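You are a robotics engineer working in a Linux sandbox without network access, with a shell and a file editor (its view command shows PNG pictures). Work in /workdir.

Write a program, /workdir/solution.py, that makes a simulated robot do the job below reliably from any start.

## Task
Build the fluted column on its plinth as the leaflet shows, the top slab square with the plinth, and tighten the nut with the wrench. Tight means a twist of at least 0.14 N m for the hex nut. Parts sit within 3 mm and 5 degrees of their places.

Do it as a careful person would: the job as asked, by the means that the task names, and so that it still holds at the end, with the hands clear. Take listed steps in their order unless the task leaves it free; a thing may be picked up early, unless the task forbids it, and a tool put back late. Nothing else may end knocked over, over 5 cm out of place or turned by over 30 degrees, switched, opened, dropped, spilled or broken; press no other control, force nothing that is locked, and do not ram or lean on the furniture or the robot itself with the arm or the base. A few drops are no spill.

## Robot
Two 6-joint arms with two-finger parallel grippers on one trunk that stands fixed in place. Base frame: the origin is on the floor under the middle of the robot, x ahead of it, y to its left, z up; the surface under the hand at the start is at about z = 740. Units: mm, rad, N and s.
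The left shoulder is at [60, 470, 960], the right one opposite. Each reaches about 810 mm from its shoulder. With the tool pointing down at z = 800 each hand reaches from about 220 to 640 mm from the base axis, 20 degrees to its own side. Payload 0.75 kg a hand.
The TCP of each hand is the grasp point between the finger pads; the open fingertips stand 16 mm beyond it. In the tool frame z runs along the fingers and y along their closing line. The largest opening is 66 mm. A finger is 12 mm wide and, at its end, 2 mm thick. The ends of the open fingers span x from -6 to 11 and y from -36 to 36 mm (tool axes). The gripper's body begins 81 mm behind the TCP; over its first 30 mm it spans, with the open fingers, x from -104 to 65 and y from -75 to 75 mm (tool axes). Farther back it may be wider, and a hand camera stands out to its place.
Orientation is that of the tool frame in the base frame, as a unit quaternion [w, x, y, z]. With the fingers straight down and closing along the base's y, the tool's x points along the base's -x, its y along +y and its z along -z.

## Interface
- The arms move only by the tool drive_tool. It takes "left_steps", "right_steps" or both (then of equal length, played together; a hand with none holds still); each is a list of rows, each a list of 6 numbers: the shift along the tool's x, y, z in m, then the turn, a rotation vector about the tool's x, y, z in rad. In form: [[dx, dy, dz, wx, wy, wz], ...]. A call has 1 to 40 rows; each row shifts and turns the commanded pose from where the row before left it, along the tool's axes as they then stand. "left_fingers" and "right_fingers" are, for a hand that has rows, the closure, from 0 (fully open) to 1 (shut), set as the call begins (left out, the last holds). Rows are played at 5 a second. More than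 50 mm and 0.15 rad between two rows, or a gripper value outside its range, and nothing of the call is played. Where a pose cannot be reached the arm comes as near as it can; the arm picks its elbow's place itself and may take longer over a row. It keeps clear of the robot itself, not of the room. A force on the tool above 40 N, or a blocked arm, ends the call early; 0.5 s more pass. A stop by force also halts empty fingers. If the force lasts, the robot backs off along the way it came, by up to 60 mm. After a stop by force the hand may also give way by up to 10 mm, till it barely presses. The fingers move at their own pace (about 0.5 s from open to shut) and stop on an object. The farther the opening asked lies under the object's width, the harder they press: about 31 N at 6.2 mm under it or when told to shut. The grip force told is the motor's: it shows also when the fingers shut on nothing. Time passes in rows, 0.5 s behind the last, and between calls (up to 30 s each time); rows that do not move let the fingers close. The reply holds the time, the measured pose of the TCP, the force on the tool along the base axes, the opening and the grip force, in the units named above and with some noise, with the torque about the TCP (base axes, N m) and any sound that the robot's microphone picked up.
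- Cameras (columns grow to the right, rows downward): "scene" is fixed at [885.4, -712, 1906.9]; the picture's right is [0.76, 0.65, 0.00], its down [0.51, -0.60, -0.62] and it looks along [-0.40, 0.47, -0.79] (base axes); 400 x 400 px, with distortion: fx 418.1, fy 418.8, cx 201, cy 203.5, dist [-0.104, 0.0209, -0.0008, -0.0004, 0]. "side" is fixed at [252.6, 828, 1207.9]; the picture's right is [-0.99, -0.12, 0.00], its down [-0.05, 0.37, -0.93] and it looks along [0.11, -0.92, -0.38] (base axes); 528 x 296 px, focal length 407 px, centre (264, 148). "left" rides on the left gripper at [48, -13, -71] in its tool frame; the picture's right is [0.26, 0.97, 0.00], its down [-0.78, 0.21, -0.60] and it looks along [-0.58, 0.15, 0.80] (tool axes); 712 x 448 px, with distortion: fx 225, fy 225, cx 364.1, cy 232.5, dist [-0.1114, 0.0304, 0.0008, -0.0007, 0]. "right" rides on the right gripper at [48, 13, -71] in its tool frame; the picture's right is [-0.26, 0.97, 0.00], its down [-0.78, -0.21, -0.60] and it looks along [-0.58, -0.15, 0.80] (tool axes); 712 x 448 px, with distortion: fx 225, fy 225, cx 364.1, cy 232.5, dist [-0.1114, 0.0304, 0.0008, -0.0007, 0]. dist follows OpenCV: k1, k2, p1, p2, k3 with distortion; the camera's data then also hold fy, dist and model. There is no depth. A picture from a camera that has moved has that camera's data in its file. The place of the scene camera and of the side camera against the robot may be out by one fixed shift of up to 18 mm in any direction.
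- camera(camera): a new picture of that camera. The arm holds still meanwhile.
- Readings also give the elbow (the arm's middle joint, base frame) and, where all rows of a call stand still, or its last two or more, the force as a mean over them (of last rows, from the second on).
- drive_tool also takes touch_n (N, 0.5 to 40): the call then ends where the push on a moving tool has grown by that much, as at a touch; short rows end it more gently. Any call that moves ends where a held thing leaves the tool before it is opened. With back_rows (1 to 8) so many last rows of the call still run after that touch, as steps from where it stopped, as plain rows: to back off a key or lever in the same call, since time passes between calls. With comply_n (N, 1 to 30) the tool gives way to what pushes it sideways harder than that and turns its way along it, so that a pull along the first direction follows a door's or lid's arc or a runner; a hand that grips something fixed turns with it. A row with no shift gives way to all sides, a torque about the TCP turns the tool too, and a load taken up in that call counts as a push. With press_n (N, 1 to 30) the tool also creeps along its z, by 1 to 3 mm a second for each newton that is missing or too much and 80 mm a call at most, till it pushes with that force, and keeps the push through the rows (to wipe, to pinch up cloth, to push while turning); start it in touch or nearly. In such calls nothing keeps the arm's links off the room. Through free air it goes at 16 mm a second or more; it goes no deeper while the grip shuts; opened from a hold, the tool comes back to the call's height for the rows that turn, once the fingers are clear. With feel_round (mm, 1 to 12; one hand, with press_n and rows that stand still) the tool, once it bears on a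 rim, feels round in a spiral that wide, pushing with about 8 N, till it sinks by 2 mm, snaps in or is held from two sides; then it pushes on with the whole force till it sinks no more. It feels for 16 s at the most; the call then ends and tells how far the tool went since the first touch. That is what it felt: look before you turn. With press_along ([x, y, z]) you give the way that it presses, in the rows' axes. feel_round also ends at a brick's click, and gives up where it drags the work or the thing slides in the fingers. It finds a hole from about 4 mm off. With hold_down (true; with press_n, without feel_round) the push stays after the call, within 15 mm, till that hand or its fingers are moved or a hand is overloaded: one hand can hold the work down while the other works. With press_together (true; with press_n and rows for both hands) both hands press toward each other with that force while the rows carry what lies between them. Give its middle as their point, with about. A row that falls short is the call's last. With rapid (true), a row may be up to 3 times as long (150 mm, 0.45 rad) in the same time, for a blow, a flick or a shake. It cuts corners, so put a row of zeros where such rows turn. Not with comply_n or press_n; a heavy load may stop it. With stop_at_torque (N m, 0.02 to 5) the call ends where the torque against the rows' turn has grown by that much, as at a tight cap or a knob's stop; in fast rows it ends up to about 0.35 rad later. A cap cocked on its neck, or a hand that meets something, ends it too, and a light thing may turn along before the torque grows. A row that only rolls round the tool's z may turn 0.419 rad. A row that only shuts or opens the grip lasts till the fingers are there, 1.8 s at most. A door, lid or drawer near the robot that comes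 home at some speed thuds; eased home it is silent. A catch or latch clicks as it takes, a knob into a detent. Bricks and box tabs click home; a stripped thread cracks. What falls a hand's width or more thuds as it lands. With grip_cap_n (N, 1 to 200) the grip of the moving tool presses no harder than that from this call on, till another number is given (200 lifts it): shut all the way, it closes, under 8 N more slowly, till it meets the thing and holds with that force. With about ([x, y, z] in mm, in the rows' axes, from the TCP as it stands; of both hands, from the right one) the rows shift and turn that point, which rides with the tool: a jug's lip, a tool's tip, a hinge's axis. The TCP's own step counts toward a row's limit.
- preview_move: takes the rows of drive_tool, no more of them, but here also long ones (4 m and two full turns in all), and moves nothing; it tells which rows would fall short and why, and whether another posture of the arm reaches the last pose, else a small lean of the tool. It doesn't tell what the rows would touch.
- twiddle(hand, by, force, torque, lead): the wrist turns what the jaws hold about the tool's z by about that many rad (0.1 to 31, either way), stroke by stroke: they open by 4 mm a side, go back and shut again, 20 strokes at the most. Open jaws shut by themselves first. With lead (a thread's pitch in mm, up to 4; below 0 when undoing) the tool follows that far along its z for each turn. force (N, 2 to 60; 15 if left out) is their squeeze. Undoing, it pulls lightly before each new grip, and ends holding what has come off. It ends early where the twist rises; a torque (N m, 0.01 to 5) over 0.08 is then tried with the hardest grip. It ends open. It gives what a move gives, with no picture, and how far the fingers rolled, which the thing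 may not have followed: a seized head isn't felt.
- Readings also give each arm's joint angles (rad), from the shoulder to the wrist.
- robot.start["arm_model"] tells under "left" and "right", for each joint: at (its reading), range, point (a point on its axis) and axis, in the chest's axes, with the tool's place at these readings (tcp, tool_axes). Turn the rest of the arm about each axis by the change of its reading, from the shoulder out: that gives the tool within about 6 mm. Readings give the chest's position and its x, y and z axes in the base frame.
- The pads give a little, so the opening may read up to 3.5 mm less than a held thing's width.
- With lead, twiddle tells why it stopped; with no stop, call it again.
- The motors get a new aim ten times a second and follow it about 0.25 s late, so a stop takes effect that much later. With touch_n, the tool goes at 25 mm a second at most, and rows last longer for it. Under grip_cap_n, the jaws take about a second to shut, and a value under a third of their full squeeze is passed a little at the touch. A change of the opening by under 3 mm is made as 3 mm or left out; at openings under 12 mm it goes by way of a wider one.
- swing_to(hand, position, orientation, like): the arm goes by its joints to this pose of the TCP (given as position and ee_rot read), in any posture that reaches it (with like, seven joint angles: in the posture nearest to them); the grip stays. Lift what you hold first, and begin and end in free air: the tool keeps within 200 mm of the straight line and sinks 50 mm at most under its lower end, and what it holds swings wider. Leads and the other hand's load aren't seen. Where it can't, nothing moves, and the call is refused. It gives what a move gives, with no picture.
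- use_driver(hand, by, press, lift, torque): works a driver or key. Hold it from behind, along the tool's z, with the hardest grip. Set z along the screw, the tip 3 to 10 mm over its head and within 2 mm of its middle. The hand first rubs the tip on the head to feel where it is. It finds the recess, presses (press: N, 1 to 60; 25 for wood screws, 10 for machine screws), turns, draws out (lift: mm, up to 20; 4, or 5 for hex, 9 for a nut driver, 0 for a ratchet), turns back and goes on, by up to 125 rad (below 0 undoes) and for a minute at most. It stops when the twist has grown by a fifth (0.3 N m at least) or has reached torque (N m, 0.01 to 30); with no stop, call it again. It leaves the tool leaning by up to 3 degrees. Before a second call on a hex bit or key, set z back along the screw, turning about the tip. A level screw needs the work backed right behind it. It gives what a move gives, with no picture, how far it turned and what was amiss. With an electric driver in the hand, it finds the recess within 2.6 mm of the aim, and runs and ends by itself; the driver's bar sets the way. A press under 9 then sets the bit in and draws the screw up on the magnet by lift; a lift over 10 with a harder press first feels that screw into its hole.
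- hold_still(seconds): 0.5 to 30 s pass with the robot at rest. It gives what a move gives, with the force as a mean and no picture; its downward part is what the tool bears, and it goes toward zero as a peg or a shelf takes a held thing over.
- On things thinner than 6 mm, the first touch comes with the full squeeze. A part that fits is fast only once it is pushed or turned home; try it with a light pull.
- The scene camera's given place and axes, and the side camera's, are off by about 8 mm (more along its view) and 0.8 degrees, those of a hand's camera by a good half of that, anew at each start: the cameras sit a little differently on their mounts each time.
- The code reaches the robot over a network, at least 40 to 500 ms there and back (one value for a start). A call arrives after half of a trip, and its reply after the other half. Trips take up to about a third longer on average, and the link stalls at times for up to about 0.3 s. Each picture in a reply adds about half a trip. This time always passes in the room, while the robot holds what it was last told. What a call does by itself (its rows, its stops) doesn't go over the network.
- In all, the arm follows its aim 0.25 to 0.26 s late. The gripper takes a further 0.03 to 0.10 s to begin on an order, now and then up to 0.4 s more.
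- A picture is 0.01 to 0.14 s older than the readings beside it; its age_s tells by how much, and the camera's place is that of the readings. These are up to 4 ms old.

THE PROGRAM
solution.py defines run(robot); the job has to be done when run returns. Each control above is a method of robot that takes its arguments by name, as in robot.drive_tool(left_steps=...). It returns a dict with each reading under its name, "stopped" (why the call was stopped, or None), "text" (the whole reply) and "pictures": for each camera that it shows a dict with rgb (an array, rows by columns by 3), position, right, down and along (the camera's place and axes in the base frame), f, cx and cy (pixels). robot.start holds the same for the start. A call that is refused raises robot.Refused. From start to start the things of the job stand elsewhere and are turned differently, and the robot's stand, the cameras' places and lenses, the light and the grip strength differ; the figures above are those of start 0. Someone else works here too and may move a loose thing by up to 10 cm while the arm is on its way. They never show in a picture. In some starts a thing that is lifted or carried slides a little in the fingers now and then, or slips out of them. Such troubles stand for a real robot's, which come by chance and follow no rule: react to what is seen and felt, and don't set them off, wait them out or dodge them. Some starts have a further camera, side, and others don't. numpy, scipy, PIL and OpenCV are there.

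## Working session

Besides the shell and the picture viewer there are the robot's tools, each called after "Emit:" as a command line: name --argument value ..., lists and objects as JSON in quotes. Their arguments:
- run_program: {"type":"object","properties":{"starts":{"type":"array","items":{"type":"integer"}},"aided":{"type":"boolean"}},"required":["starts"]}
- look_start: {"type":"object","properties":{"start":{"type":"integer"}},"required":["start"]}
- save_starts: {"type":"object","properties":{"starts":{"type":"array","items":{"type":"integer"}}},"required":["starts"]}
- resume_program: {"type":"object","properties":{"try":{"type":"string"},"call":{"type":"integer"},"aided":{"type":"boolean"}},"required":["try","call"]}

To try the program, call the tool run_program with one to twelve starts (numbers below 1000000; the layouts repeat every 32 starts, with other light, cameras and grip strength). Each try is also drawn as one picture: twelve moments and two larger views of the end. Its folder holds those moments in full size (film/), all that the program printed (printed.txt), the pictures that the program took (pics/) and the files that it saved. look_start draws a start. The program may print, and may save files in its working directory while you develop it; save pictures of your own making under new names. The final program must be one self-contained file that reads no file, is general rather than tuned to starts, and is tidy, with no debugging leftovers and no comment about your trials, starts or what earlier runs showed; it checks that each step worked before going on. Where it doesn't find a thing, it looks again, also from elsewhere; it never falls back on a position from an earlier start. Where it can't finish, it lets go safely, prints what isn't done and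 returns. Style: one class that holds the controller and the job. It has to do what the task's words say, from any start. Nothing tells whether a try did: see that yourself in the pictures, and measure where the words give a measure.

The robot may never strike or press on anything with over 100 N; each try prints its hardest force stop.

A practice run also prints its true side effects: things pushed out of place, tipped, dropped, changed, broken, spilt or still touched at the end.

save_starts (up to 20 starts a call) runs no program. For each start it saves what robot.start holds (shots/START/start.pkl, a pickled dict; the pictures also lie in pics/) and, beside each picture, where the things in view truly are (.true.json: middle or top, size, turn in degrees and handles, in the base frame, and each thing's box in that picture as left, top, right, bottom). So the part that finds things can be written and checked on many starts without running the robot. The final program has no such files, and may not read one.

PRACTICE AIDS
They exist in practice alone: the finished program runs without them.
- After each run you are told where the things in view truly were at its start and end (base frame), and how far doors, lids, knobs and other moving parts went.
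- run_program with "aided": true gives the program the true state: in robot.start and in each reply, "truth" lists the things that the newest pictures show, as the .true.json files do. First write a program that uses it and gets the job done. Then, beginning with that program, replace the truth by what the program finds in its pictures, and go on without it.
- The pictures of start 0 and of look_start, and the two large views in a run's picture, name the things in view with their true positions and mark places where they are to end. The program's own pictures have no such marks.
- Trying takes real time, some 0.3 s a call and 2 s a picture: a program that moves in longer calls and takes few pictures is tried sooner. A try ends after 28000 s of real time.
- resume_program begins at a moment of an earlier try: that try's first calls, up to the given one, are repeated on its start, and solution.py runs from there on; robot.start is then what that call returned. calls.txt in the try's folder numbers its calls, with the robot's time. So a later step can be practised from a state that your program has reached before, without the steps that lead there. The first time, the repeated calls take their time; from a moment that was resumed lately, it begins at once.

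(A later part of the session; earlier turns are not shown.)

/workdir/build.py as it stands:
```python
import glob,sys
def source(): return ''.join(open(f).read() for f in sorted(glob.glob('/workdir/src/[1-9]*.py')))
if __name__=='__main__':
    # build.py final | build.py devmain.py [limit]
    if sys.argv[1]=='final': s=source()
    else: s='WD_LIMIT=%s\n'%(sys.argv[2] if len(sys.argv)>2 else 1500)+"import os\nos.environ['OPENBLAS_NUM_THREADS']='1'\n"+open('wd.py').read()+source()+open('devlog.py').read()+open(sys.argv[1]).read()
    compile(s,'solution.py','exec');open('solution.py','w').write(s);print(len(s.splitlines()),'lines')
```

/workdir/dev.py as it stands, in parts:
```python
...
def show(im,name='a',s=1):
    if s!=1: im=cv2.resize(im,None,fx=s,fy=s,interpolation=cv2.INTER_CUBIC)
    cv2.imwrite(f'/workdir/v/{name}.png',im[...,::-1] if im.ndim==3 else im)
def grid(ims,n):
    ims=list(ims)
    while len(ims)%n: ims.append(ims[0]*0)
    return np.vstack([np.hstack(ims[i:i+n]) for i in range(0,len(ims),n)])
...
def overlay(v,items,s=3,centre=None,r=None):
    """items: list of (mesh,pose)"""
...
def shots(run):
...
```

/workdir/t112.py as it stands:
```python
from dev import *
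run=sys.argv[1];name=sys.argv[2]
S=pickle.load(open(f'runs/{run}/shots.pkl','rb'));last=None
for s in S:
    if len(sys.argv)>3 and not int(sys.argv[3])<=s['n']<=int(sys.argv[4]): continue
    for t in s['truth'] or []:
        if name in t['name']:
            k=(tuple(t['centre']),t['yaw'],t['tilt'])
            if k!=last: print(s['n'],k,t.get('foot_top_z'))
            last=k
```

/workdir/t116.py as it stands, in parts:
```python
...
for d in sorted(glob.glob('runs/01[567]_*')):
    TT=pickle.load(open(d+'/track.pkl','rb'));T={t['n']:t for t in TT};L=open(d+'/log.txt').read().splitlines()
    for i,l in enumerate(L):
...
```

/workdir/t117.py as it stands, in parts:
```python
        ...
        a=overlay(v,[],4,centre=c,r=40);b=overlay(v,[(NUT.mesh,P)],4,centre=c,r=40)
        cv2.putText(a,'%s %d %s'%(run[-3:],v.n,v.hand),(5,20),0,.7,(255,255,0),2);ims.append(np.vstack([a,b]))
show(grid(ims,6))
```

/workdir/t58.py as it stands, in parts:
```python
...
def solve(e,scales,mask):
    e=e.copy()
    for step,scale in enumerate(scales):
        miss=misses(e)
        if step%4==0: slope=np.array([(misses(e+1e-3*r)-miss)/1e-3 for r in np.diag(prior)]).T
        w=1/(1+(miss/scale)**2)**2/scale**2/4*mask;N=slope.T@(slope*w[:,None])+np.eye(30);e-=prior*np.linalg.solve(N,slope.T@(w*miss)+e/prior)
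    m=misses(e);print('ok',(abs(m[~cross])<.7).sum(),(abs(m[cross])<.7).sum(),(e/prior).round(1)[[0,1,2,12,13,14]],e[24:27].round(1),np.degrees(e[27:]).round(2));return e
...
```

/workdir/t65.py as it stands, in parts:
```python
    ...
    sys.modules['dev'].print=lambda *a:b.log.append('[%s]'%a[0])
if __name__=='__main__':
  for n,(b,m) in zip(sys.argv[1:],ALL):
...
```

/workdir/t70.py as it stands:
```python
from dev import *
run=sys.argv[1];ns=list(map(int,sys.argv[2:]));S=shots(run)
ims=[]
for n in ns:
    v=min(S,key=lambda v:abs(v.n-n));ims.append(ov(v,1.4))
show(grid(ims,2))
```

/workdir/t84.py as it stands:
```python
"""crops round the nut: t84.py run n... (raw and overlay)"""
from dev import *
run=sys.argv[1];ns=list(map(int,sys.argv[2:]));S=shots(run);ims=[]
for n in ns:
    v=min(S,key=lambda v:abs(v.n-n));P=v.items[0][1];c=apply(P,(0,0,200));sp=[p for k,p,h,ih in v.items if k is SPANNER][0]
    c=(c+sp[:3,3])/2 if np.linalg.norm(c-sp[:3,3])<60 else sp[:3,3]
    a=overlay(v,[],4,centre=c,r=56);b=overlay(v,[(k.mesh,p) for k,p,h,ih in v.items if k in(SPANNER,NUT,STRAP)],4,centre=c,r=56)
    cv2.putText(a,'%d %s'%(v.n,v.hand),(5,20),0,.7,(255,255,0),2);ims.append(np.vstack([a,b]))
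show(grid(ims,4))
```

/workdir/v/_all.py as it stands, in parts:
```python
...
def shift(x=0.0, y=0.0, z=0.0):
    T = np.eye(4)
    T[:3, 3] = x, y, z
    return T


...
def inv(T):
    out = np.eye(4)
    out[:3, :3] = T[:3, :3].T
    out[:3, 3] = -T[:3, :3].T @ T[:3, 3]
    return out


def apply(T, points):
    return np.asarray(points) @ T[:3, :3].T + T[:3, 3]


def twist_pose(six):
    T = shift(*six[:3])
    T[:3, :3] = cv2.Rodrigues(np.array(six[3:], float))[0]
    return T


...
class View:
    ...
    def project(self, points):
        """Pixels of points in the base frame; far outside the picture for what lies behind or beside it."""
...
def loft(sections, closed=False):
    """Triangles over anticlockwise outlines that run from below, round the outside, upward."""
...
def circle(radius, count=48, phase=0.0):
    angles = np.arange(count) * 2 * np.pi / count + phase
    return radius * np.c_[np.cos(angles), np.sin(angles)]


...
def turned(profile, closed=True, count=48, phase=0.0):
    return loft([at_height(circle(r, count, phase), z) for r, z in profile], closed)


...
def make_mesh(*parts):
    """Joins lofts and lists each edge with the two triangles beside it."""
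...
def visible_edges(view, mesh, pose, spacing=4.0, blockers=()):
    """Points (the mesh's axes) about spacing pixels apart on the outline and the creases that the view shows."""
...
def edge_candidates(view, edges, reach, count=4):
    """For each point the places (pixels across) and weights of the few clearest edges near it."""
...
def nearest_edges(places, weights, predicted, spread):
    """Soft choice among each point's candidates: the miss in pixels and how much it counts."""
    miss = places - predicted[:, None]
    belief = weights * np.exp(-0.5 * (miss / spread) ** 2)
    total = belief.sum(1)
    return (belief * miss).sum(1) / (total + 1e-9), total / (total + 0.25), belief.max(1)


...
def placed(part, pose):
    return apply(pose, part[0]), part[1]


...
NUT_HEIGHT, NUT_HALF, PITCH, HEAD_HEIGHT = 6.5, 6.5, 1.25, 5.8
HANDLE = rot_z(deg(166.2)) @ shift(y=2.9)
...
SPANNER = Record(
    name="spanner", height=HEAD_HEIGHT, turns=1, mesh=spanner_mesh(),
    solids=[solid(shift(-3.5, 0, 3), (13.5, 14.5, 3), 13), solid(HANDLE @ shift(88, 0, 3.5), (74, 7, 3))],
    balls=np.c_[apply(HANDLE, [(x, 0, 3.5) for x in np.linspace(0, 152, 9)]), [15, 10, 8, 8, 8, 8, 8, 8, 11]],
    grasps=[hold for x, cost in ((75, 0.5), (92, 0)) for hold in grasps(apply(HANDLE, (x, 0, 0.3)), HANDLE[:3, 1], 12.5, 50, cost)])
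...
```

View /workdir/v/a.png

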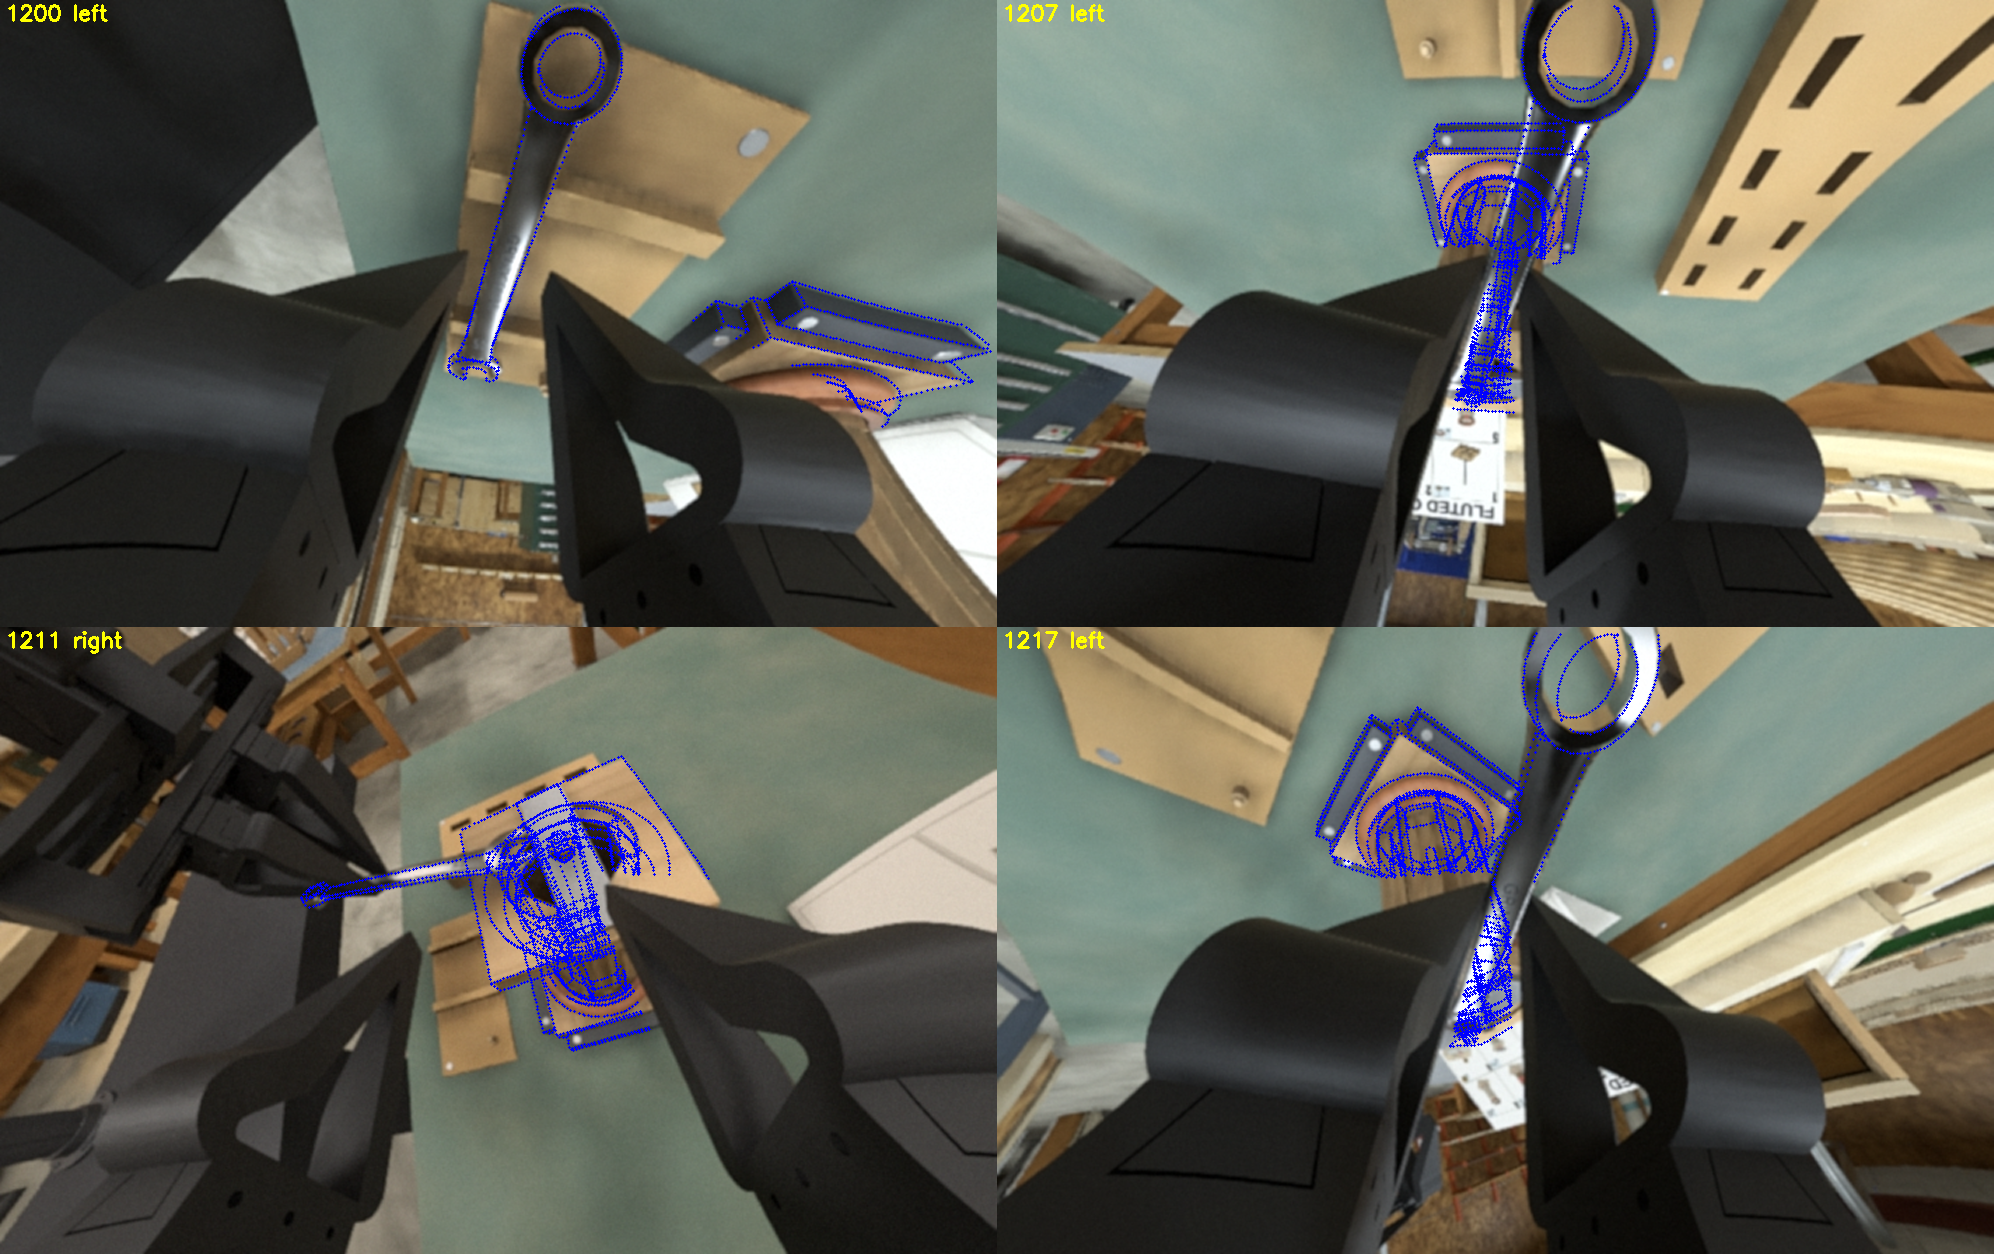

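```bash
cd /workdir; python3 t112.py 017_start171 wrench 1140 1212; cat dev.py | head -60; cat > t120.py <<'EOF'
from dev import *
ims=[]
for a in sys.argv[1:]:
    run,ns=a.split(':');S=shots('017_start'+run)
    for n in map(int,ns.split(',')):
        v=min(S,key=lambda v:abs(v.n-n));sp=[p for k,p,h,ih in v.items if k is SPANNER][0]
        c=apply(sp@HANDLE,(148,0,4))
        a=overlay(v,[],3,centre=c,r=75);b=overlay(v,[(SPANNER.mesh,sp)],3,centre=c,r=75)
        cv2.putText(a,'%s %d %s'%(run,v.n,v.hand),(5,20),0,.7,(255,255,0),2);ims.append(np.vstack([a,b]))
show(grid(ims,4))
EOF
python3 t120.py 171:1144,1152,1159 182:1200
```

```text
import os
os.environ['OPENBLAS_NUM_THREADS']='1'
import glob,pickle,sys,time,json
import build;open('/workdir/v/_all.py','w').write(build.source());exec(compile(build.source(),'/workdir/v/_all.py','exec'))
np.set_printoptions(precision=2,suppress=True,linewidth=170)
def show(im,name='a',s=1):
    if s!=1: im=cv2.resize(im,None,fx=s,fy=s,interpolation=cv2.INTER_CUBIC)
    cv2.imwrite(f'/workdir/v/{name}.png',im[...,::-1] if im.ndim==3 else im)
def grid(ims,n):
    ims=list(ims)
    while len(ims)%n: ims.append(ims[0]*0)
    return np.vstack([np.hstack(ims[i:i+n]) for i in range(0,len(ims),n)])
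def mkview(d):
    v=View.__new__(View);v.__dict__.update(d);return v
def views6():
    D,E=pickle.load(open("/workdir/views6.pkl","rb"));[d.pop("tones",0) for d in D];return [mkview(dict(d,eye=d['pose'][:3,3],tools={d['hand']:d['tool'],OTHER[d['hand']]:shift(0,0,3000)},widths={h:66 for h in SIDE})) for d in D],E

def overlay(v,items,s=3,centre=None,r=None):
    """items: list of (mesh,pose)"""
    im=cv2.resize(v.rgb,None,fx=s,fy=s,interpolation=cv2.INTER_CUBIC)
    for m,T in items:
        e=visible_edges(v,m,T,2.5)
        for u in v.project(apply(T,e.points)): cv2.circle(im,tuple(((u+.5)*s-.5).round().astype(int)),1,(0,0,255),-1)
    if centre is None: return im
    u=np.clip(v.project(np.array(centre,float)),r,[712-r,448-r]).astype(int)
    return im[(u[1]-r)*s:(u[1]+r)*s,(u[0]-r)*s:(u[0]+r)*s]
def fit_shape(make,P,views,fixed=(),reaches=(6,4,3,2,2),blockers=()):
    """make(**P)->(mesh,pose); fits the dict P"""
    P=dict(P);keys=[k for k in P if k not in fixed];P0=dict(P)
    for reach in reaches:
        m,T=make(**P);var=[make(**dict(P,**{k:P[k]+0.05})) for k in keys];A=[];pl=[];we=[]
        for v in views:
            e=visible_edges(v,m,T,3,blockers)
            if not len(e.points): continue
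            pt=lambda m,T:v.project(apply(T,m.points[m.edges[e.edge,0]]*(1-e.share[:,None])+m.points[m.edges[e.edge,1]]*e.share[:,None]))
            A.append(np.array([((pt(*x)-e.pixels)*e.across).sum(1)/0.05 for x in var]).T);a,b=edge_candidates(v,e,reach);pl.append(a);we.append(b)
        A=np.vstack(A);pl=np.vstack(pl);we=np.vstack(we);st=np.zeros(len(keys));d0=np.array([P[k]-P0[k] for k in keys])
        for w in np.geomspace(reach*.55,0.7,7):
            mi,c,sc=nearest_edges(pl,we,A@st,w);Wt=A.T*c/(2*w*w+1);N=Wt@A+np.eye(len(keys))/4;st+=np.linalg.solve(N,Wt@mi-(d0+st)/4)
        for k,x in zip(keys,st): P[k]+=x
    sd=np.sqrt(np.diag(np.linalg.inv(N)))
    print('score %.2f'%sc.mean(),' '.join('%s=%.2f(%.1f)'%(k,P[k],s) for k,s in zip(keys,sd)));return P
def survey(run):
    D,truth,E=pickle.load(open(glob.glob(f'/workdir/runs/*_start{run}/survey.pkl')[0] if isinstance(run,int) else f'/workdir/runs/{run}/survey.pkl','rb'));V=[mkview(d) for d in D]
    if len(E['left'])<18: E=pickle.load(open('/workdir/v/ray_%d.pkl'%run,'rb'))
    for h in SIDE: STAND[h]=NOMINAL[h]@twist_pose(E[h][12:])
    for v in V: v.adopt(E)
    return V,truth,E
SURV=[0,4,51,63,38,39,45,52,65,72,73,75,79,81,83,86,92,93,71,84]
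def shots(run):
    S=pickle.load(open(f'/workdir/runs/{run}/shots.pkl','rb'));out=[]
    F=sorted([f for f in glob.glob(f'/workdir/runs/{run}/pics/*.png') if not os.path.basename(f).startswith('000') and ('left' in f or 'right' in f)],key=lambda f:int(os.path.basename(f).split('_')[0]))
    for s,f in zip(S,F[len(F)-len(S):]):
        f=[f]
        for h in SIDE: STAND[h]=NOMINAL[h]@twist_pose(s['errors'][h][12:])
        v=mkview(dict(s['view'],rgb=np.ascontiguousarray(cv2.imread(f[0])[...,::-1])));v.adopt(s['errors']);v.n=s['n'];v.truth=s['truth'];v.errors=s['errors']
        K={k.name:k for k in (STAVE,BASE_RING,NECK_RING,FLARED_RING,SLAB,STRAP,NUT,SPANNER,PLINTH)}
        v.items=[(K[n],v.tools[h[0]]@ih if h else P,h,ih) for n,P,ih,h,ft in s['parts']];out.append(v)
    return out
def ov(v,s=1.5,**k): 
```

View /workdir/v/a.png

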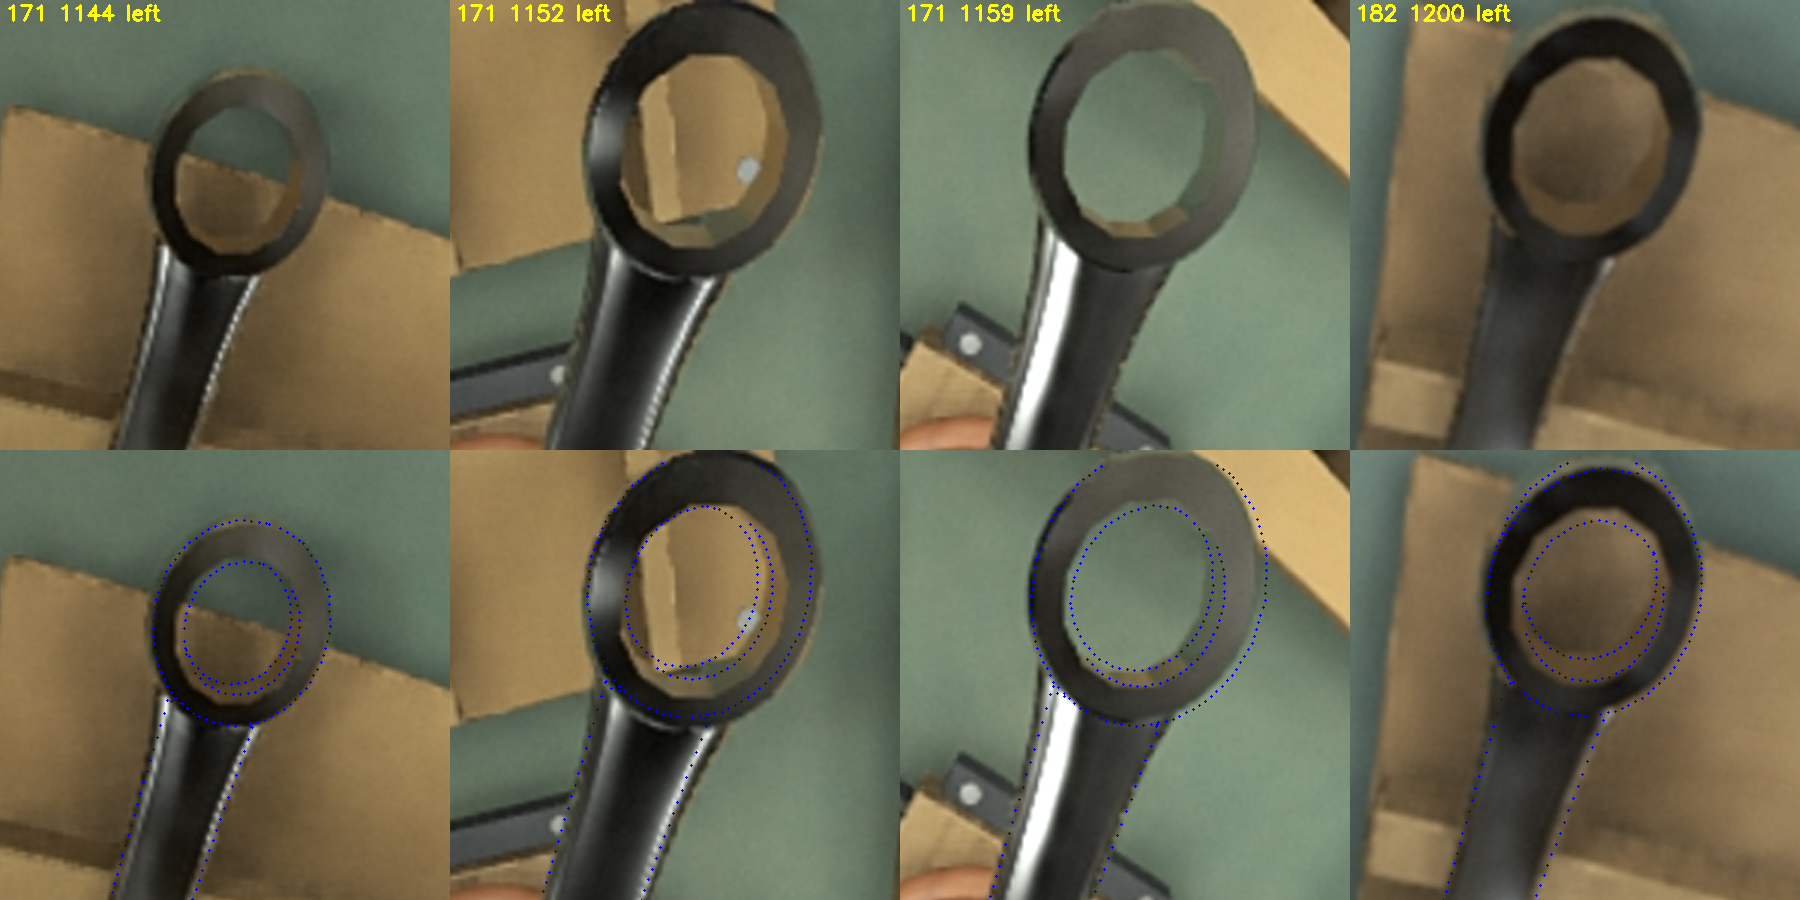

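```bash
cd /workdir; cat > t121.py <<'EOF'
from dev import *
import re
def mesh_of(P):
    outer = [(8.8, 7.5), (7.2, 10.5), (2.9, 13.1), (-3.3, 13.9), (-9.5, 12.2), (-15, 5.8), (-16.5, -3), (-12.5, -10.8),
             (-6.3, -14.8), (0.4, -14.7), (5.8, -11.9), (9.4, -7.6)]
    inner = [(9, 6.6), (6, 6.6), (2, 6.6), (-2, 6.6), (-4.8, 6.6), (-7.9, 2.8), (-7.9, -2.8), (-5.2, -6.6), (-3, -6.6),
             (1, -6.6), (6, -6.6), (9.4, -6.6)]
    head = loft([[(*i, 0), (*i, HEAD_HEIGHT), (*o, HEAD_HEIGHT), (*o, 0)] for i, o in zip(inner, outer)])
    handle = loft([[(x, -w, P['h0']), (x, w, P['h0']), (x, w, P['h1']), (x, -w, P['h1'])] for x, w in ((15, P['w15']), (33, P['w33']),(85,P['w85']),(125,P['w125']), (142, P['w142']))])
    eye = turned([(P['ri'], P['z0']), (P['ro'], P['z0']), (P['ro'], P['z1']), (P['ri'], P['z1'])], count=20)
    return make_mesh(head, placed(handle, HANDLE@shift(y=P['hy'])), placed(eye, HANDLE @ shift(P['ex'],P['ey'])))
P=dict(h0=2.2,h1=4.6,w15=9,w33=6.9,w85=6.2,w125=5.2,w142=5.3,ri=7.3,ro=10.2,z0=1,z1=7.4,ex=151.8,ey=0,hy=0)
if __name__=='__main__':
  G=[]
  for d in sorted(glob.glob('runs/01[67]_start*')):
    run=d.split('/')[1];L=open(d+'/log.txt').read().split('\n')
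    ch=[int(l.split()[0]) for l in L if re.search(r' check\s+spanner',l)]
    if len(ch)<2: continue
    S=shots(run);byn={v.n:v for v in S}
    sp=lambda v:[p for k,p,h,ih in v.items if k is SPANNER][0]
    V=[byn[n] for n in ch[:2]];G.append(dict(run=run,V=V,T=sp(V[1]),sp=np.array([2,2,1.0,.02,.02,.03]),bl=[]))
    wa=[int(l.split()[0]) for l in L if ' watch ' in l and int(l.split()[0])>ch[1]]
    if wa and run!='017_start182':
        i=[v.n for v in S].index(wa[0]);a,b=S[i-1],S[i]
        for v in (a,b): G.append(dict(run=run+'h',V=[v],T=sp(S[i+1]) if 0 else sp(v),sp=np.array([1,1,1,.02,.015,.02]),bl=[]))
  print(len(G));keys=list(P);P0=dict(P)
  for g in G: g['c']=np.zeros(6)
  for reach in (8,6,4,3,3,2,2):
    m=mesh_of(P);var=[mesh_of(dict(P,**{k:P[k]+.05})) for k in keys];A=[];pl=[];we=[];gi=[];n=len(keys)+6*len(G)
    for j,g in enumerate(G):
        T=g['T']@twist_pose(g['sp']*g['c'])
        for v in g['V']:
            e=visible_edges(v,m,T,3,[])
            if not len(e.points): continue
            pt=lambda m,T:v.project(apply(T,m.points[m.edges[e.edge,0]]*(1-e.share[:,None])+m.points[m.edges[e.edge,1]]*e.share[:,None]))
            a=np.zeros((len(e.points),n));base=pt(m,T)
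            for i,x in enumerate(var):
                if len(x.edges)==len(m.edges): a[:,i]=((pt(x,T)-base)*e.across).sum(1)/.05
            for i in range(6): a[:,len(keys)+6*j+i]=((pt(m,T@twist_pose(np.eye(6)[i]*g['sp']*.05))-base)*e.across).sum(1)/.05
            A.append(a);x,y=edge_candidates(v,e,reach);pl.append(x);we.append(y)
    A=np.vstack(A);pl=np.vstack(pl);we=np.vstack(we);st=np.zeros(n);d0=np.r_[[P[k]-P0[k] for k in keys],np.concatenate([g['c'] for g in G])]
    for w in np.geomspace(reach*.55,.7,7):
        mi,c,sc=nearest_edges(pl,we,A@st,w);Wt=A.T*c/(2*w*w+1);N=Wt@A+np.eye(n);st+=np.linalg.solve(N,Wt@mi-(d0+st))
    for k,x in zip(keys,st): P[k]+=x
    for j,g in enumerate(G): g['c']+=st[len(keys)+6*j:][:6]
    sd=np.sqrt(np.diag(np.linalg.inv(N)))
    print('score %.3f'%sc.mean(),' '.join('%s=%.2f(%.1f)'%(k,P[k],s) for k,s in zip(keys,sd)))
  for g in G: print(g['run'],(g['c']*g['sp']*[1,1,1,57,57,57]).round(1),end=' | ')
EOF
time python3 t121.py
```

```text
27
score 0.536 h0=4.43(0.1) h1=5.05(0.1) w15=8.72(0.1) w33=6.74(0.0) w85=5.63(0.0) w125=5.16(0.0) w142=5.79(0.0) ri=7.36(0.0) ro=10.12(0.0) z0=-1.13(0.2) z1=8.08(0.2) ex=151.55(0.1) ey=0.39(0.1) hy=0.63(0.1)
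score 0.563 h0=4.77(0.1) h1=5.00(0.1) w15=8.85(0.1) w33=6.77(0.0) w85=5.65(0.0) w125=5.17(0.0) w142=6.00(0.0) ri=7.36(0.0) ro=10.08(0.0) z0=-0.91(0.2) z1=8.35(0.2) ex=151.30(0.1) ey=0.44(0.1) hy=0.70(0.1)
score 0.581 h0=4.68(0.1) h1=4.80(0.1) w15=8.81(0.1) w33=6.79(0.0) w85=5.65(0.0) w125=5.20(0.0) w142=6.06(0.0) ri=7.35(0.0) ro=10.07(0.0) z0=-0.97(0.2) z1=8.33(0.2) ex=151.12(0.1) ey=0.32(0.1) hy=0.67(0.1)
score 0.589 h0=4.71(0.1) h1=4.78(0.1) w15=8.81(0.1) w33=6.79(0.0) w85=5.63(0.0) w125=5.21(0.0) w142=6.05(0.0) ri=7.37(0.0) ro=10.09(0.0) z0=-1.15(0.2) z1=8.15(0.2) ex=151.05(0.1) ey=0.25(0.1) hy=0.67(0.1)
score 0.591 h0=4.69(0.1) h1=4.76(0.1) w15=8.81(0.1) w33=6.79(0.0) w85=5.64(0.0) w125=5.22(0.0) w142=6.06(0.0) ri=7.36(0.0) ro=10.08(0.0) z0=-1.06(0.2) z1=8.25(0.2) ex=151.02(0.1) ey=0.25(0.1) hy=0.66(0.1)
score 0.594 h0=4.69(0.1) h1=4.74(0.1) w15=8.84(0.1) w33=6.79(0.0) w85=5.62(0.0) w125=5.20(0.0) w142=6.06(0.0) ri=7.35(0.0) ro=10.06(0.0) z0=-1.05(0.2) z1=8.27(0.2) ex=150.98(0.1) ey=0.30(0.1) hy=0.70(0.1)
score 0.592 h0=4.67(0.1) h1=4.71(0.1) w15=8.84(0.1) w33=6.79(0.0) w85=5.62(0.0) w125=5.20(0.0) w142=6.06(0.0) ri=7.35(0.0) ro=10.05(0.0) z0=-1.10(0.2) z1=8.22(0.2) ex=150.93(0.1) ey=0.29(0.1) hy=0.71(0.1)
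016_start135 [-1.2  0.4  0.5 -0.7 -1.3  0. ] | 016_start137 [-1.   0.8  0.8 -0.8 -0.9  0. ] | 016_start138 [-1.1  0.3  1.5 -0.2 -0.8 -0.2] | 016_start140 [-1.3 -0.2  0.5 -0.4 -0.9 -0.3] | 016_start143 [-0.9  0.4  0.  -0.6 -0.1  0.1] | 016_start149 [-0.7  0.1  0.5  1.1 -0.9 -0.2] | 016_start150 [-1.4  1.1  0.  -1.   0.4  0.3] | 017_start161 [-0.7  0.4  0.2 -0.5  0.3  0. ] | 017_start169 [-0.8  0.5  0.6 -1.7  0.6  0.1] | 017_start169h [-0.9 -0.2 -0.1  2.7  0.  -0. ] | 017_start169h [ 0.  -1.1 -1.3 -0.6 -0.5  0. ] | 017_start171 [-0.4  0.5  0.3  0.  -0.3  0.1] | 017_start171h [-0.4  0.5 -0.2 -2.1  0.1  0. ] | 017_start171h [-0.3 -0.8 -1.2 -0.3  0.2  0.3] | 017_start172 [-0.9 -0.3 -0.1 -0.7  0.  -0.2] | 017_start172h [-1.5 -0.8  1.   0.4 -1.1 -0.6] | 017_start172h [-2.   0.   0.4 -0.2 -0.5  0.8] | 017_start176 [-0.6  0.4  0.8 -1.3  0.2  0.1] | 017_start176h [-1.3 -0.8  0.6 -1.7 -0.6 -0.7] | 017_start176h [-0.8 -1.7 -1.2  0.5 -0.1  0.5] | 017_start179 [-0.2  0.2 -0.5 -0.7  0.4  0.1] | 017_start179h [ 0.4  0.9  0.8 -0.8 -0.9  0.1] | 017_start179h [ 0.5 -1.6 -1.5 -0.1  0.2 -0.5] | 017_start182 [-0.9  1.4 -1.3 -1.   0.5  0.5] | 017_start189 [-1.2  1.6 -0.2 -0.9  0.4  0.4] | 017_start189h [-0.3  0.5  0.2 -1.5  0.2 -0. ] | 017_start189h [ 0.5 -1.3 -1.   0.  -0.2  0. ] | 
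real	0m37.315s
user	0m34.744s
sys	0m1.318s
```

```bash
cd /workdir; sed -n 5,100p src/25_mesh.py; python3 t84.py 017_start171 1156 1160 1171 1191
```

```text
def loft(sections, closed=False):
    """Triangles over anticlockwise outlines that run from below, round the outside, upward."""
    sections = np.array(sections, float)
    count, n = sections.shape[:2]
    k = np.arange(n)
    triangles = []
    for a in range(count if closed else count - 1):
        low, high = a * n, (a + 1) % count * n
        triangles += [np.c_[low + k, low + (k + 1) % n, high + (k + 1) % n], np.c_[low + k, high + (k + 1) % n, high + k]]
    if not closed:
        fan = np.c_[np.zeros(n - 2, int), k[1:-1], k[2:]]
        triangles += [fan[:, ::-1], fan + (count - 1) * n]
    return sections.reshape(-1, 3), np.vstack(triangles)


def at_height(outline, z):
    return np.c_[outline, np.full(len(outline), z)]


def circle(radius, count=48, phase=0.0):
    angles = np.arange(count) * 2 * np.pi / count + phase
    return radius * np.c_[np.cos(angles), np.sin(angles)]


def block(x0, x1, y0, y1, z0, z1):
    return loft([at_height([(x0, y0), (x1, y0), (x1, y1), (x0, y1)], z) for z in (z0, z1)])


def turned(profile, closed=True, count=48, phase=0.0):
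    return loft([at_height(circle(r, count, phase), z) for r, z in profile], closed)


def pierced(corners, radius, height, per_side):
    """A plate with these corners and a round hole in its middle."""
    corners = np.array(corners, float)
    rim = np.vstack([np.linspace(a, b, per_side, endpoint=False) for a, b in zip(corners, np.roll(corners, -1, 0))])
    hole = circle(radius, len(rim), np.arctan2(*rim[per_side // 2, ::-1]) - np.pi / len(corners))
    return loft([at_height(hole, 0), at_height(rim, 0), at_height(rim, height), at_height(hole, height)], closed=True)


def make_mesh(*parts):
    """Joins lofts and lists each edge with the two triangles beside it."""
    starts = np.cumsum([0] + [len(points) for points, _ in parts])
    points = np.vstack([points for points, _ in parts])
    triangles = np.vstack([part[1] + start for part, start in zip(parts, starts)])
    a, b, c = points[triangles].transpose(1, 0, 2)
    normals = unit(np.cross(b - a, c - a))
    ends = np.sort(triangles[:, [0, 1, 1, 2, 2, 0]].reshape(-1, 2), axis=1)
    order = np.lexsort(ends.T)
    sides = (order // 3).reshape(-1, 2)
    return Record(points=points, triangles=triangles, normals=normals, edges=ends[order[::2]], sides=sides,
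                  sharp=(normals[sides[:, 0]] * normals[sides[:, 1]]).sum(1) < np.cos(deg(38)),
                  middle=(points.min(0) + points.max(0)) / 2, radius=np.linalg.norm(np.ptp(points, axis=0)) / 2)


def hidden_by(mesh, pose, eye, points, slack=1.2):
    """Which points (base frame) the mesh at this pose hides from the eye."""
    back = inv(pose)
    eye, rays = apply(back, eye), apply(back, points) - apply(back, eye)
    lengths = np.linalg.norm(rays, axis=1)
    near = np.linalg.norm(np.cross(rays, mesh.middle - eye), axis=1) < mesh.radius * lengths
    hidden = np.zeros(len(points), bool)
    if near.any():
        a, b, c = (mesh.points[mesh.triangles] - eye).transpose(1, 0, 2)
        facing = (a * mesh.normals).sum(1) < 0
        a, b, c, normals, rays = a[facing], b[facing], c[facing], mesh.normals[facing], rays[near]
        through = (rays @ np.cross(a, b).T <= 0) & (rays @ np.cross(b, c).T <= 0) & (rays @ np.cross(c, a).T <= 0)
        before = (rays @ normals.T) * (1 - slack / lengths[near])[:, None] < (a * normals).sum(1)
        hidden[near] = (through & before).any(1)
    return hidden


def visible_edges(view, mesh, pose, spacing=4.0, blockers=()):
    """Points (the mesh's axes) about spacing pixels apart on the outline and the creases that the view shows."""
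    eye = apply(inv(pose), view.eye)
    start, stop = mesh.points[mesh.edges[:, 0]], mesh.points[mesh.edges[:, 1]]
    facing = np.einsum("nkj,nj->nk", mesh.normals[mesh.sides], unit(eye - start))
    outline = (facing[:, 0] > 0) != (facing[:, 1] > 0)
    chosen = np.nonzero(outline | (mesh.sharp & (facing.min(1) > 0.08)))[0]
    pixels = view.project(apply(pose, mesh.points))
    lengths = np.minimum(np.linalg.norm(np.diff(pixels[mesh.edges[chosen]], axis=1)[:, 0], axis=1), 900) / spacing
    ends = np.cumsum(lengths)
    marks = np.arange(0.5, ends[-1] if len(ends) else 0)
    index = np.searchsorted(ends, marks)
    edge, share = chosen[index], 1 - (ends[index] - marks) / lengths[index]
    points = start[edge] + (stop - start)[edge] * share[:, None]
    world = apply(pose, points)
    pixels = view.project(world)
    keep = view.shows(pixels, 4)
    for other, place in [(mesh, pose)] + list(blockers):
        keep[keep] = ~hidden_by(other, place, view.eye, world[keep])
    edge, share, points, world, pixels = edge[keep], share[keep], points[keep], world[keep], pixels[keep]
    along = unit(view.project(world + 0.5 * unit(stop - start)[edge] @ pose[:3, :3].T) - pixels)
    across = along[:, ::-1] * [1, -1]
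    outward = view.project(world + 0.5 * mesh.normals[mesh.sides[edge]].sum(1) @ pose[:3, :3].T) - pixels
    across *= np.where((across * outward).sum(1) < 0, -1, 1)[:, None]
```

View /workdir/v/a.png

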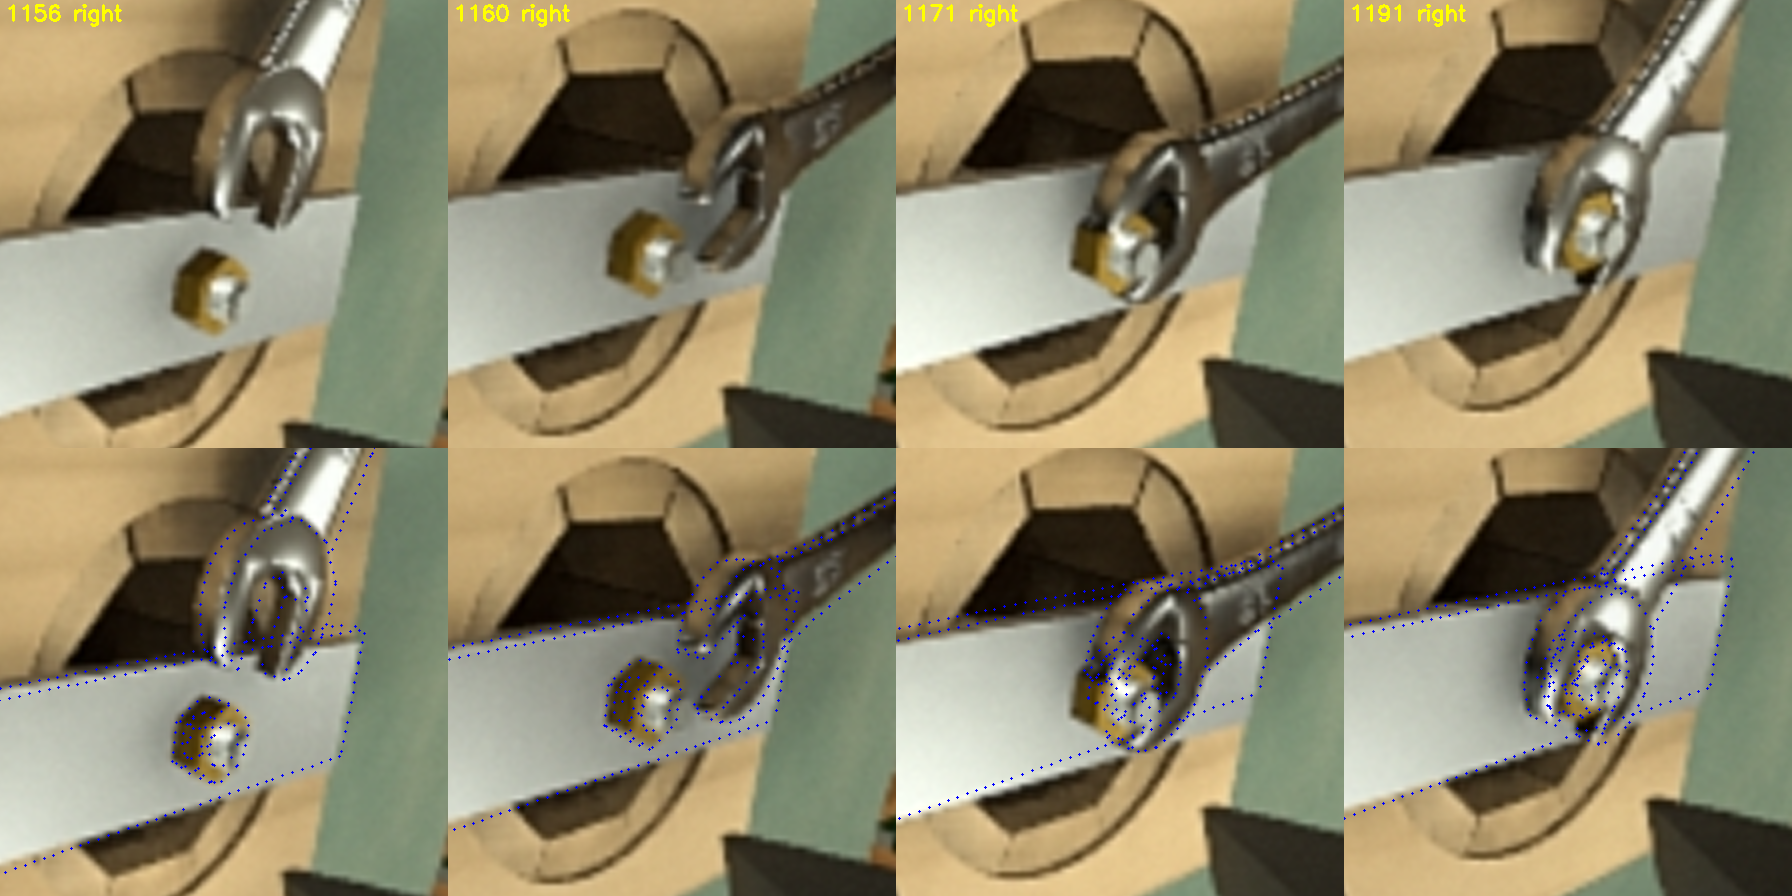

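```bash
cd /workdir; python3 - <<'EOF'
s=open('t121.py').read()
s=s.replace("""    head = loft([[(*i, 0), (*i, HEAD_HEIGHT), (*o, HEAD_HEIGHT), (*o, 0)] for i, o in zip(inner, outer)])
    handle = loft([[(x, -w, P['h0']), (x, w, P['h0']), (x, w, P['h1']), (x, -w, P['h1'])] for x, w in""","""    a,b=2.9-P['hh'],2.9+P['hh']
    head = loft([[(*i, a), (*i, b), (*o, b), (*o, a)] for i, o in zip(inner, outer)])
    handle = loft([[(x, w*c, 2.9+P['t']*s) for c,s in circle(1,12)] for x, w in""")
s=s.replace("P['z0']","2.9+P['ez']-P['eh']").replace("P['z1']","2.9+P['ez']+P['eh']")
s=s.replace("P=dict(h0=2.2,h1=4.6,w15=9,w33=6.9,w85=6.2,w125=5.2,w142=5.3,ri=7.3,ro=10.2,z0=1,z1=7.4,ex=151.8,ey=0,hy=0)","P=dict(hh=2.9,t=1.8,w15=8.8,w33=6.8,w85=5.7,w125=5.2,w142=6,ri=7.35,ro=10.1,ez=0,eh=4.3,ex=151.3,ey=0.3,hy=0.5)")
s=s.replace("sp=np.array([2,2,1.0,.02,.02,.03])","sp=np.array([2,2,1.5,.01,.03,.03])").replace("sp=np.array([1,1,1,.02,.015,.02])","sp=np.array([1,1,1.5,.015,.025,.02])")
open('t121.py','w').write(s)
EOF
time python3 t121.py | tail -3
```

```text
score 0.592 hh=0.43(0.1) t=1.09(0.1) w15=8.94(0.1) w33=6.83(0.0) w85=5.60(0.0) w125=5.25(0.0) w142=6.04(0.0) ri=7.35(0.0) ro=10.06(0.0) ez=-0.87(0.2) eh=4.75(0.1) ex=151.16(0.1) ey=0.47(0.1) hy=0.85(0.1)
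score 0.592 hh=0.41(0.1) t=1.02(0.1) w15=8.96(0.1) w33=6.84(0.0) w85=5.60(0.0) w125=5.25(0.0) w142=6.03(0.0) ri=7.35(0.0) ro=10.05(0.0) ez=-0.90(0.2) eh=4.75(0.1) ex=151.18(0.1) ey=0.47(0.1) hy=0.86(0.1)
016_start135 [-0.9  0.5  2.9 -0.2 -1.9 -0. ] | 016_start137 [-0.7  0.8  3.  -0.3 -1.3 -0. ] | 016_start138 [-0.9  0.2  3.8 -0.1 -1.2 -0.2] | 016_start140 [-1.  -0.2  2.3 -0.1 -1.2 -0.4] | 016_start143 [-0.7  0.5  2.3 -0.4 -0.2  0.1] | 016_start149 [-0.4  0.1  2.7  0.4 -0.9 -0.2] | 016_start150 [-1.   1.4  2.  -0.5  0.   0.3] | 017_start161 [-0.3  0.5  2.1 -0.3  0.1 -0. ] | 017_start169 [-0.5  0.6  2.7 -0.9  0.1  0.1] | 017_start169h [-0.6  0.   0.8  2.5  0.2  0. ] | 017_start169h [-0.7  0.2 -0.4 -0.5 -0.7  0.1] | 017_start171 [-0.1  0.6  2.5  0.1 -0.6  0.1] | 017_start171h [-0.1  0.8  0.5 -1.5  0.3  0.1] | 017_start171h [-0.9 -0.1  0.3 -0.1  0.1  0.2] | 017_start172 [-0.6 -0.2  1.6 -0.2 -0.1 -0.2] | 017_start172h [-1.   0.5  2.5  0.2 -1.2 -0.3] | 017_start172h [-1.2  0.7  2.1 -0.1 -1.7  0.2] | 017_start176 [-0.3  0.5  2.8 -0.6 -0.1  0.1] | 017_start176h [-1.  -0.7  1.4 -0.6 -0.9 -0.8] | 017_start176h [-1.1 -0.6 -0.3  0.3  0.1  0.7] | 017_start179 [ 0.2  0.3  1.8 -0.5 -0.   0. ] | 017_start179h [ 0.8  1.3  1.6 -0.4 -0.7  0.1] | 017_start179h [ 0.8 -0.5 -0.3 -0.3  0.2  0.1] | 017_start182 [-0.5  1.5  0.9 -0.5  0.1  0.5] | 017_start189 [-0.8  1.7  2.  -0.2 -0.1  0.4] | 017_start189h [ 0.   0.9  0.7 -0.8  0.3  0. ] | 017_start189h [ 0.2 -0.2  0.4 -0.1 -0.3  0.1] | 
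real	0m34.306s
user	0m33.410s
sys	0m0.766s
```

```bash
cd /workdir; python3 t112.py 017_start171 spanner 1140 1300; sed -i "s/keys=list(P);/keys=[k for k in P if k not in('hh','t','ez')];/; s/hh=2.9,t=1.8/hh=2.9,t=1.5/" t121.py; python3 t121.py | tail -2; grep -n "1205\|1206\|1207\|1208\|1209\|1210\|1211\|1212" runs/017_start171/calls.txt | cut -c1-260; python3 t70.py 017_start171 1203 1205 1206 1207
```

```text
1142 ((295.0, 94.0, 759.0), -90.0, 2) [754.0, 764.0]
1152 ((377.0, 82.0, 947.0), -28.0, 2) [939.0, 954.0]
1155 ((377.0, 83.0, 945.0), -28.0, 2) [937.0, 953.0]
1159 ((433.0, 128.0, 941.0), -73.0, 4) [931.0, 952.0]
1160 ((433.0, 128.0, 942.0), -73.0, 4) [931.0, 952.0]
1170 ((443.0, 112.0, 942.0), -75.0, 2) [935.0, 950.0]
1173 ((469.0, 114.0, 943.0), -93.0, 1) [937.0, 949.0]
1176 ((483.0, 113.0, 941.0), -103.0, 2) [934.0, 949.0]
1179 ((478.0, 136.0, 950.0), -98.0, 3) [942.0, 959.0]
1180 ((478.0, 136.0, 951.0), -98.0, 3) [942.0, 959.0]
1181 ((479.0, 136.0, 951.0), -98.0, 3) [942.0, 960.0]
1184 ((393.0, 96.0, 940.0), -40.0, 2) [933.0, 947.0]
1190 ((408.0, 89.0, 941.0), -41.0, 1) [936.0, 947.0]
1193 ((424.0, 104.0, 943.0), -57.0, 1) [937.0, 949.0]
1194 ((424.0, 104.0, 943.0), -58.0, 1) [937.0, 949.0]
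1196 ((446.0, 113.0, 943.0), -75.0, 1) [937.0, 949.0]
1199 ((470.0, 116.0, 942.0), -91.0, 1) [935.0, 948.0]
1202 ((484.0, 115.0, 941.0), -101.0, 2) [933.0, 949.0]
1205 ((475.0, 136.0, 950.0), -98.0, 2) [943.0, 957.0]
1227 ((352.0, 160.0, 761.0), 107.0, 11) [739.0, 782.0]
score 0.586 w15=8.56(0.1) w33=6.87(0.0) w85=5.68(0.0) w125=5.32(0.0) w142=6.16(0.0) ri=7.37(0.0) ro=10.08(0.0) eh=4.71(0.1) ex=151.15(0.1) ey=0.09(0.1) hy=0.35(0.1)
016_start135 [-1.1  0.3  0.4 -0.2 -1.5  0.1] | 016_start137 [-0.9  0.7  0.9 -0.3 -0.8  0. ] | 016_start138 [-1.   0.1  1.4 -0.2 -1.  -0.2] | 016_start140 [-1.3 -0.3  0.8 -0.1 -1.3 -0.3] | 016_start143 [-0.7  0.4  0.  -0.4  0.1  0.2] | 016_start149 [-0.6 -0.   0.3  0.4 -0.7 -0.1] | 016_start150 [-1.   1.4 -0.1 -0.4  0.5  0.5] | 017_start161 [-0.4  0.5 -0.  -0.2  0.5  0.1] | 017_start169 [-0.6  0.5  0.5 -0.9  0.6  0.2] | 017_start169h [-0.7 -0.2  0.3  2.4  0.1  0.1] | 017_start169h [-0.1 -0.4 -1.7 -0.3 -0.5 -0.3] | 017_start171 [-0.2  0.4  0.3 -0.  -0.2  0.2] | 017_start171h [-0.2  0.5 -0.3 -1.7  0.2  0.1] | 017_start171h [-0.2 -0.3 -1.2 -0.3  0.9 -0. ] | 017_start172 [-0.8 -0.4 -0.  -0.2 -0.  -0.2] | 017_start172h [-1.1  0.4  1.7 -0.  -1.2 -0.2] | 017_start172h [-1.9 -0.2  1.   0.3  0.1  0.3] | 017_start176 [-0.4  0.4  0.8 -0.6  0.2  0.2] | 017_start176h [-1.1 -0.9  0.6 -0.6 -1.  -0.7] | 017_start176h [-1.1 -1.1 -1.5  0.2  0.2 -0.1] | 017_start179 [ 0.   0.2 -0.5 -0.4  0.5  0.1] | 017_start179h [ 0.7  0.8  1.3 -0.5 -1.   0.1] | 017_start179h [ 0.5 -1.2 -1.5  0.3  1.3 -1. ] | 017_start182 [-0.6  1.2 -1.2 -0.7  0.6  0.5] | 017_start189 [-0.9  1.5 -0.2 -0.4  0.5  0.5] | 017_start189h [-0.   0.6  0.5 -1.2  0.1  0.1] | 017_start189h [ 0.4 -0.7 -1.3  0.6  0.1 -1.2] | 672:672 1205.7 s drive_tool
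673:673 1206.8 s drive_tool
674:674 1208.1 s drive_tool
675:675 1209.7 s drive_tool
676:676 1210.0 s preview_move
1205:1205 2080.5 s camera
1206:1206 2081.0 s camera
1207:1207 2081.4 s camera
1208:1208 2085.2 s drive_tool
1209:1209 2087.2 s drive_tool
1210:1210 2088.2 s swing_to
1211:1211 2093.1 s drive_tool
1212:1212 2094.8 s hold_still
```

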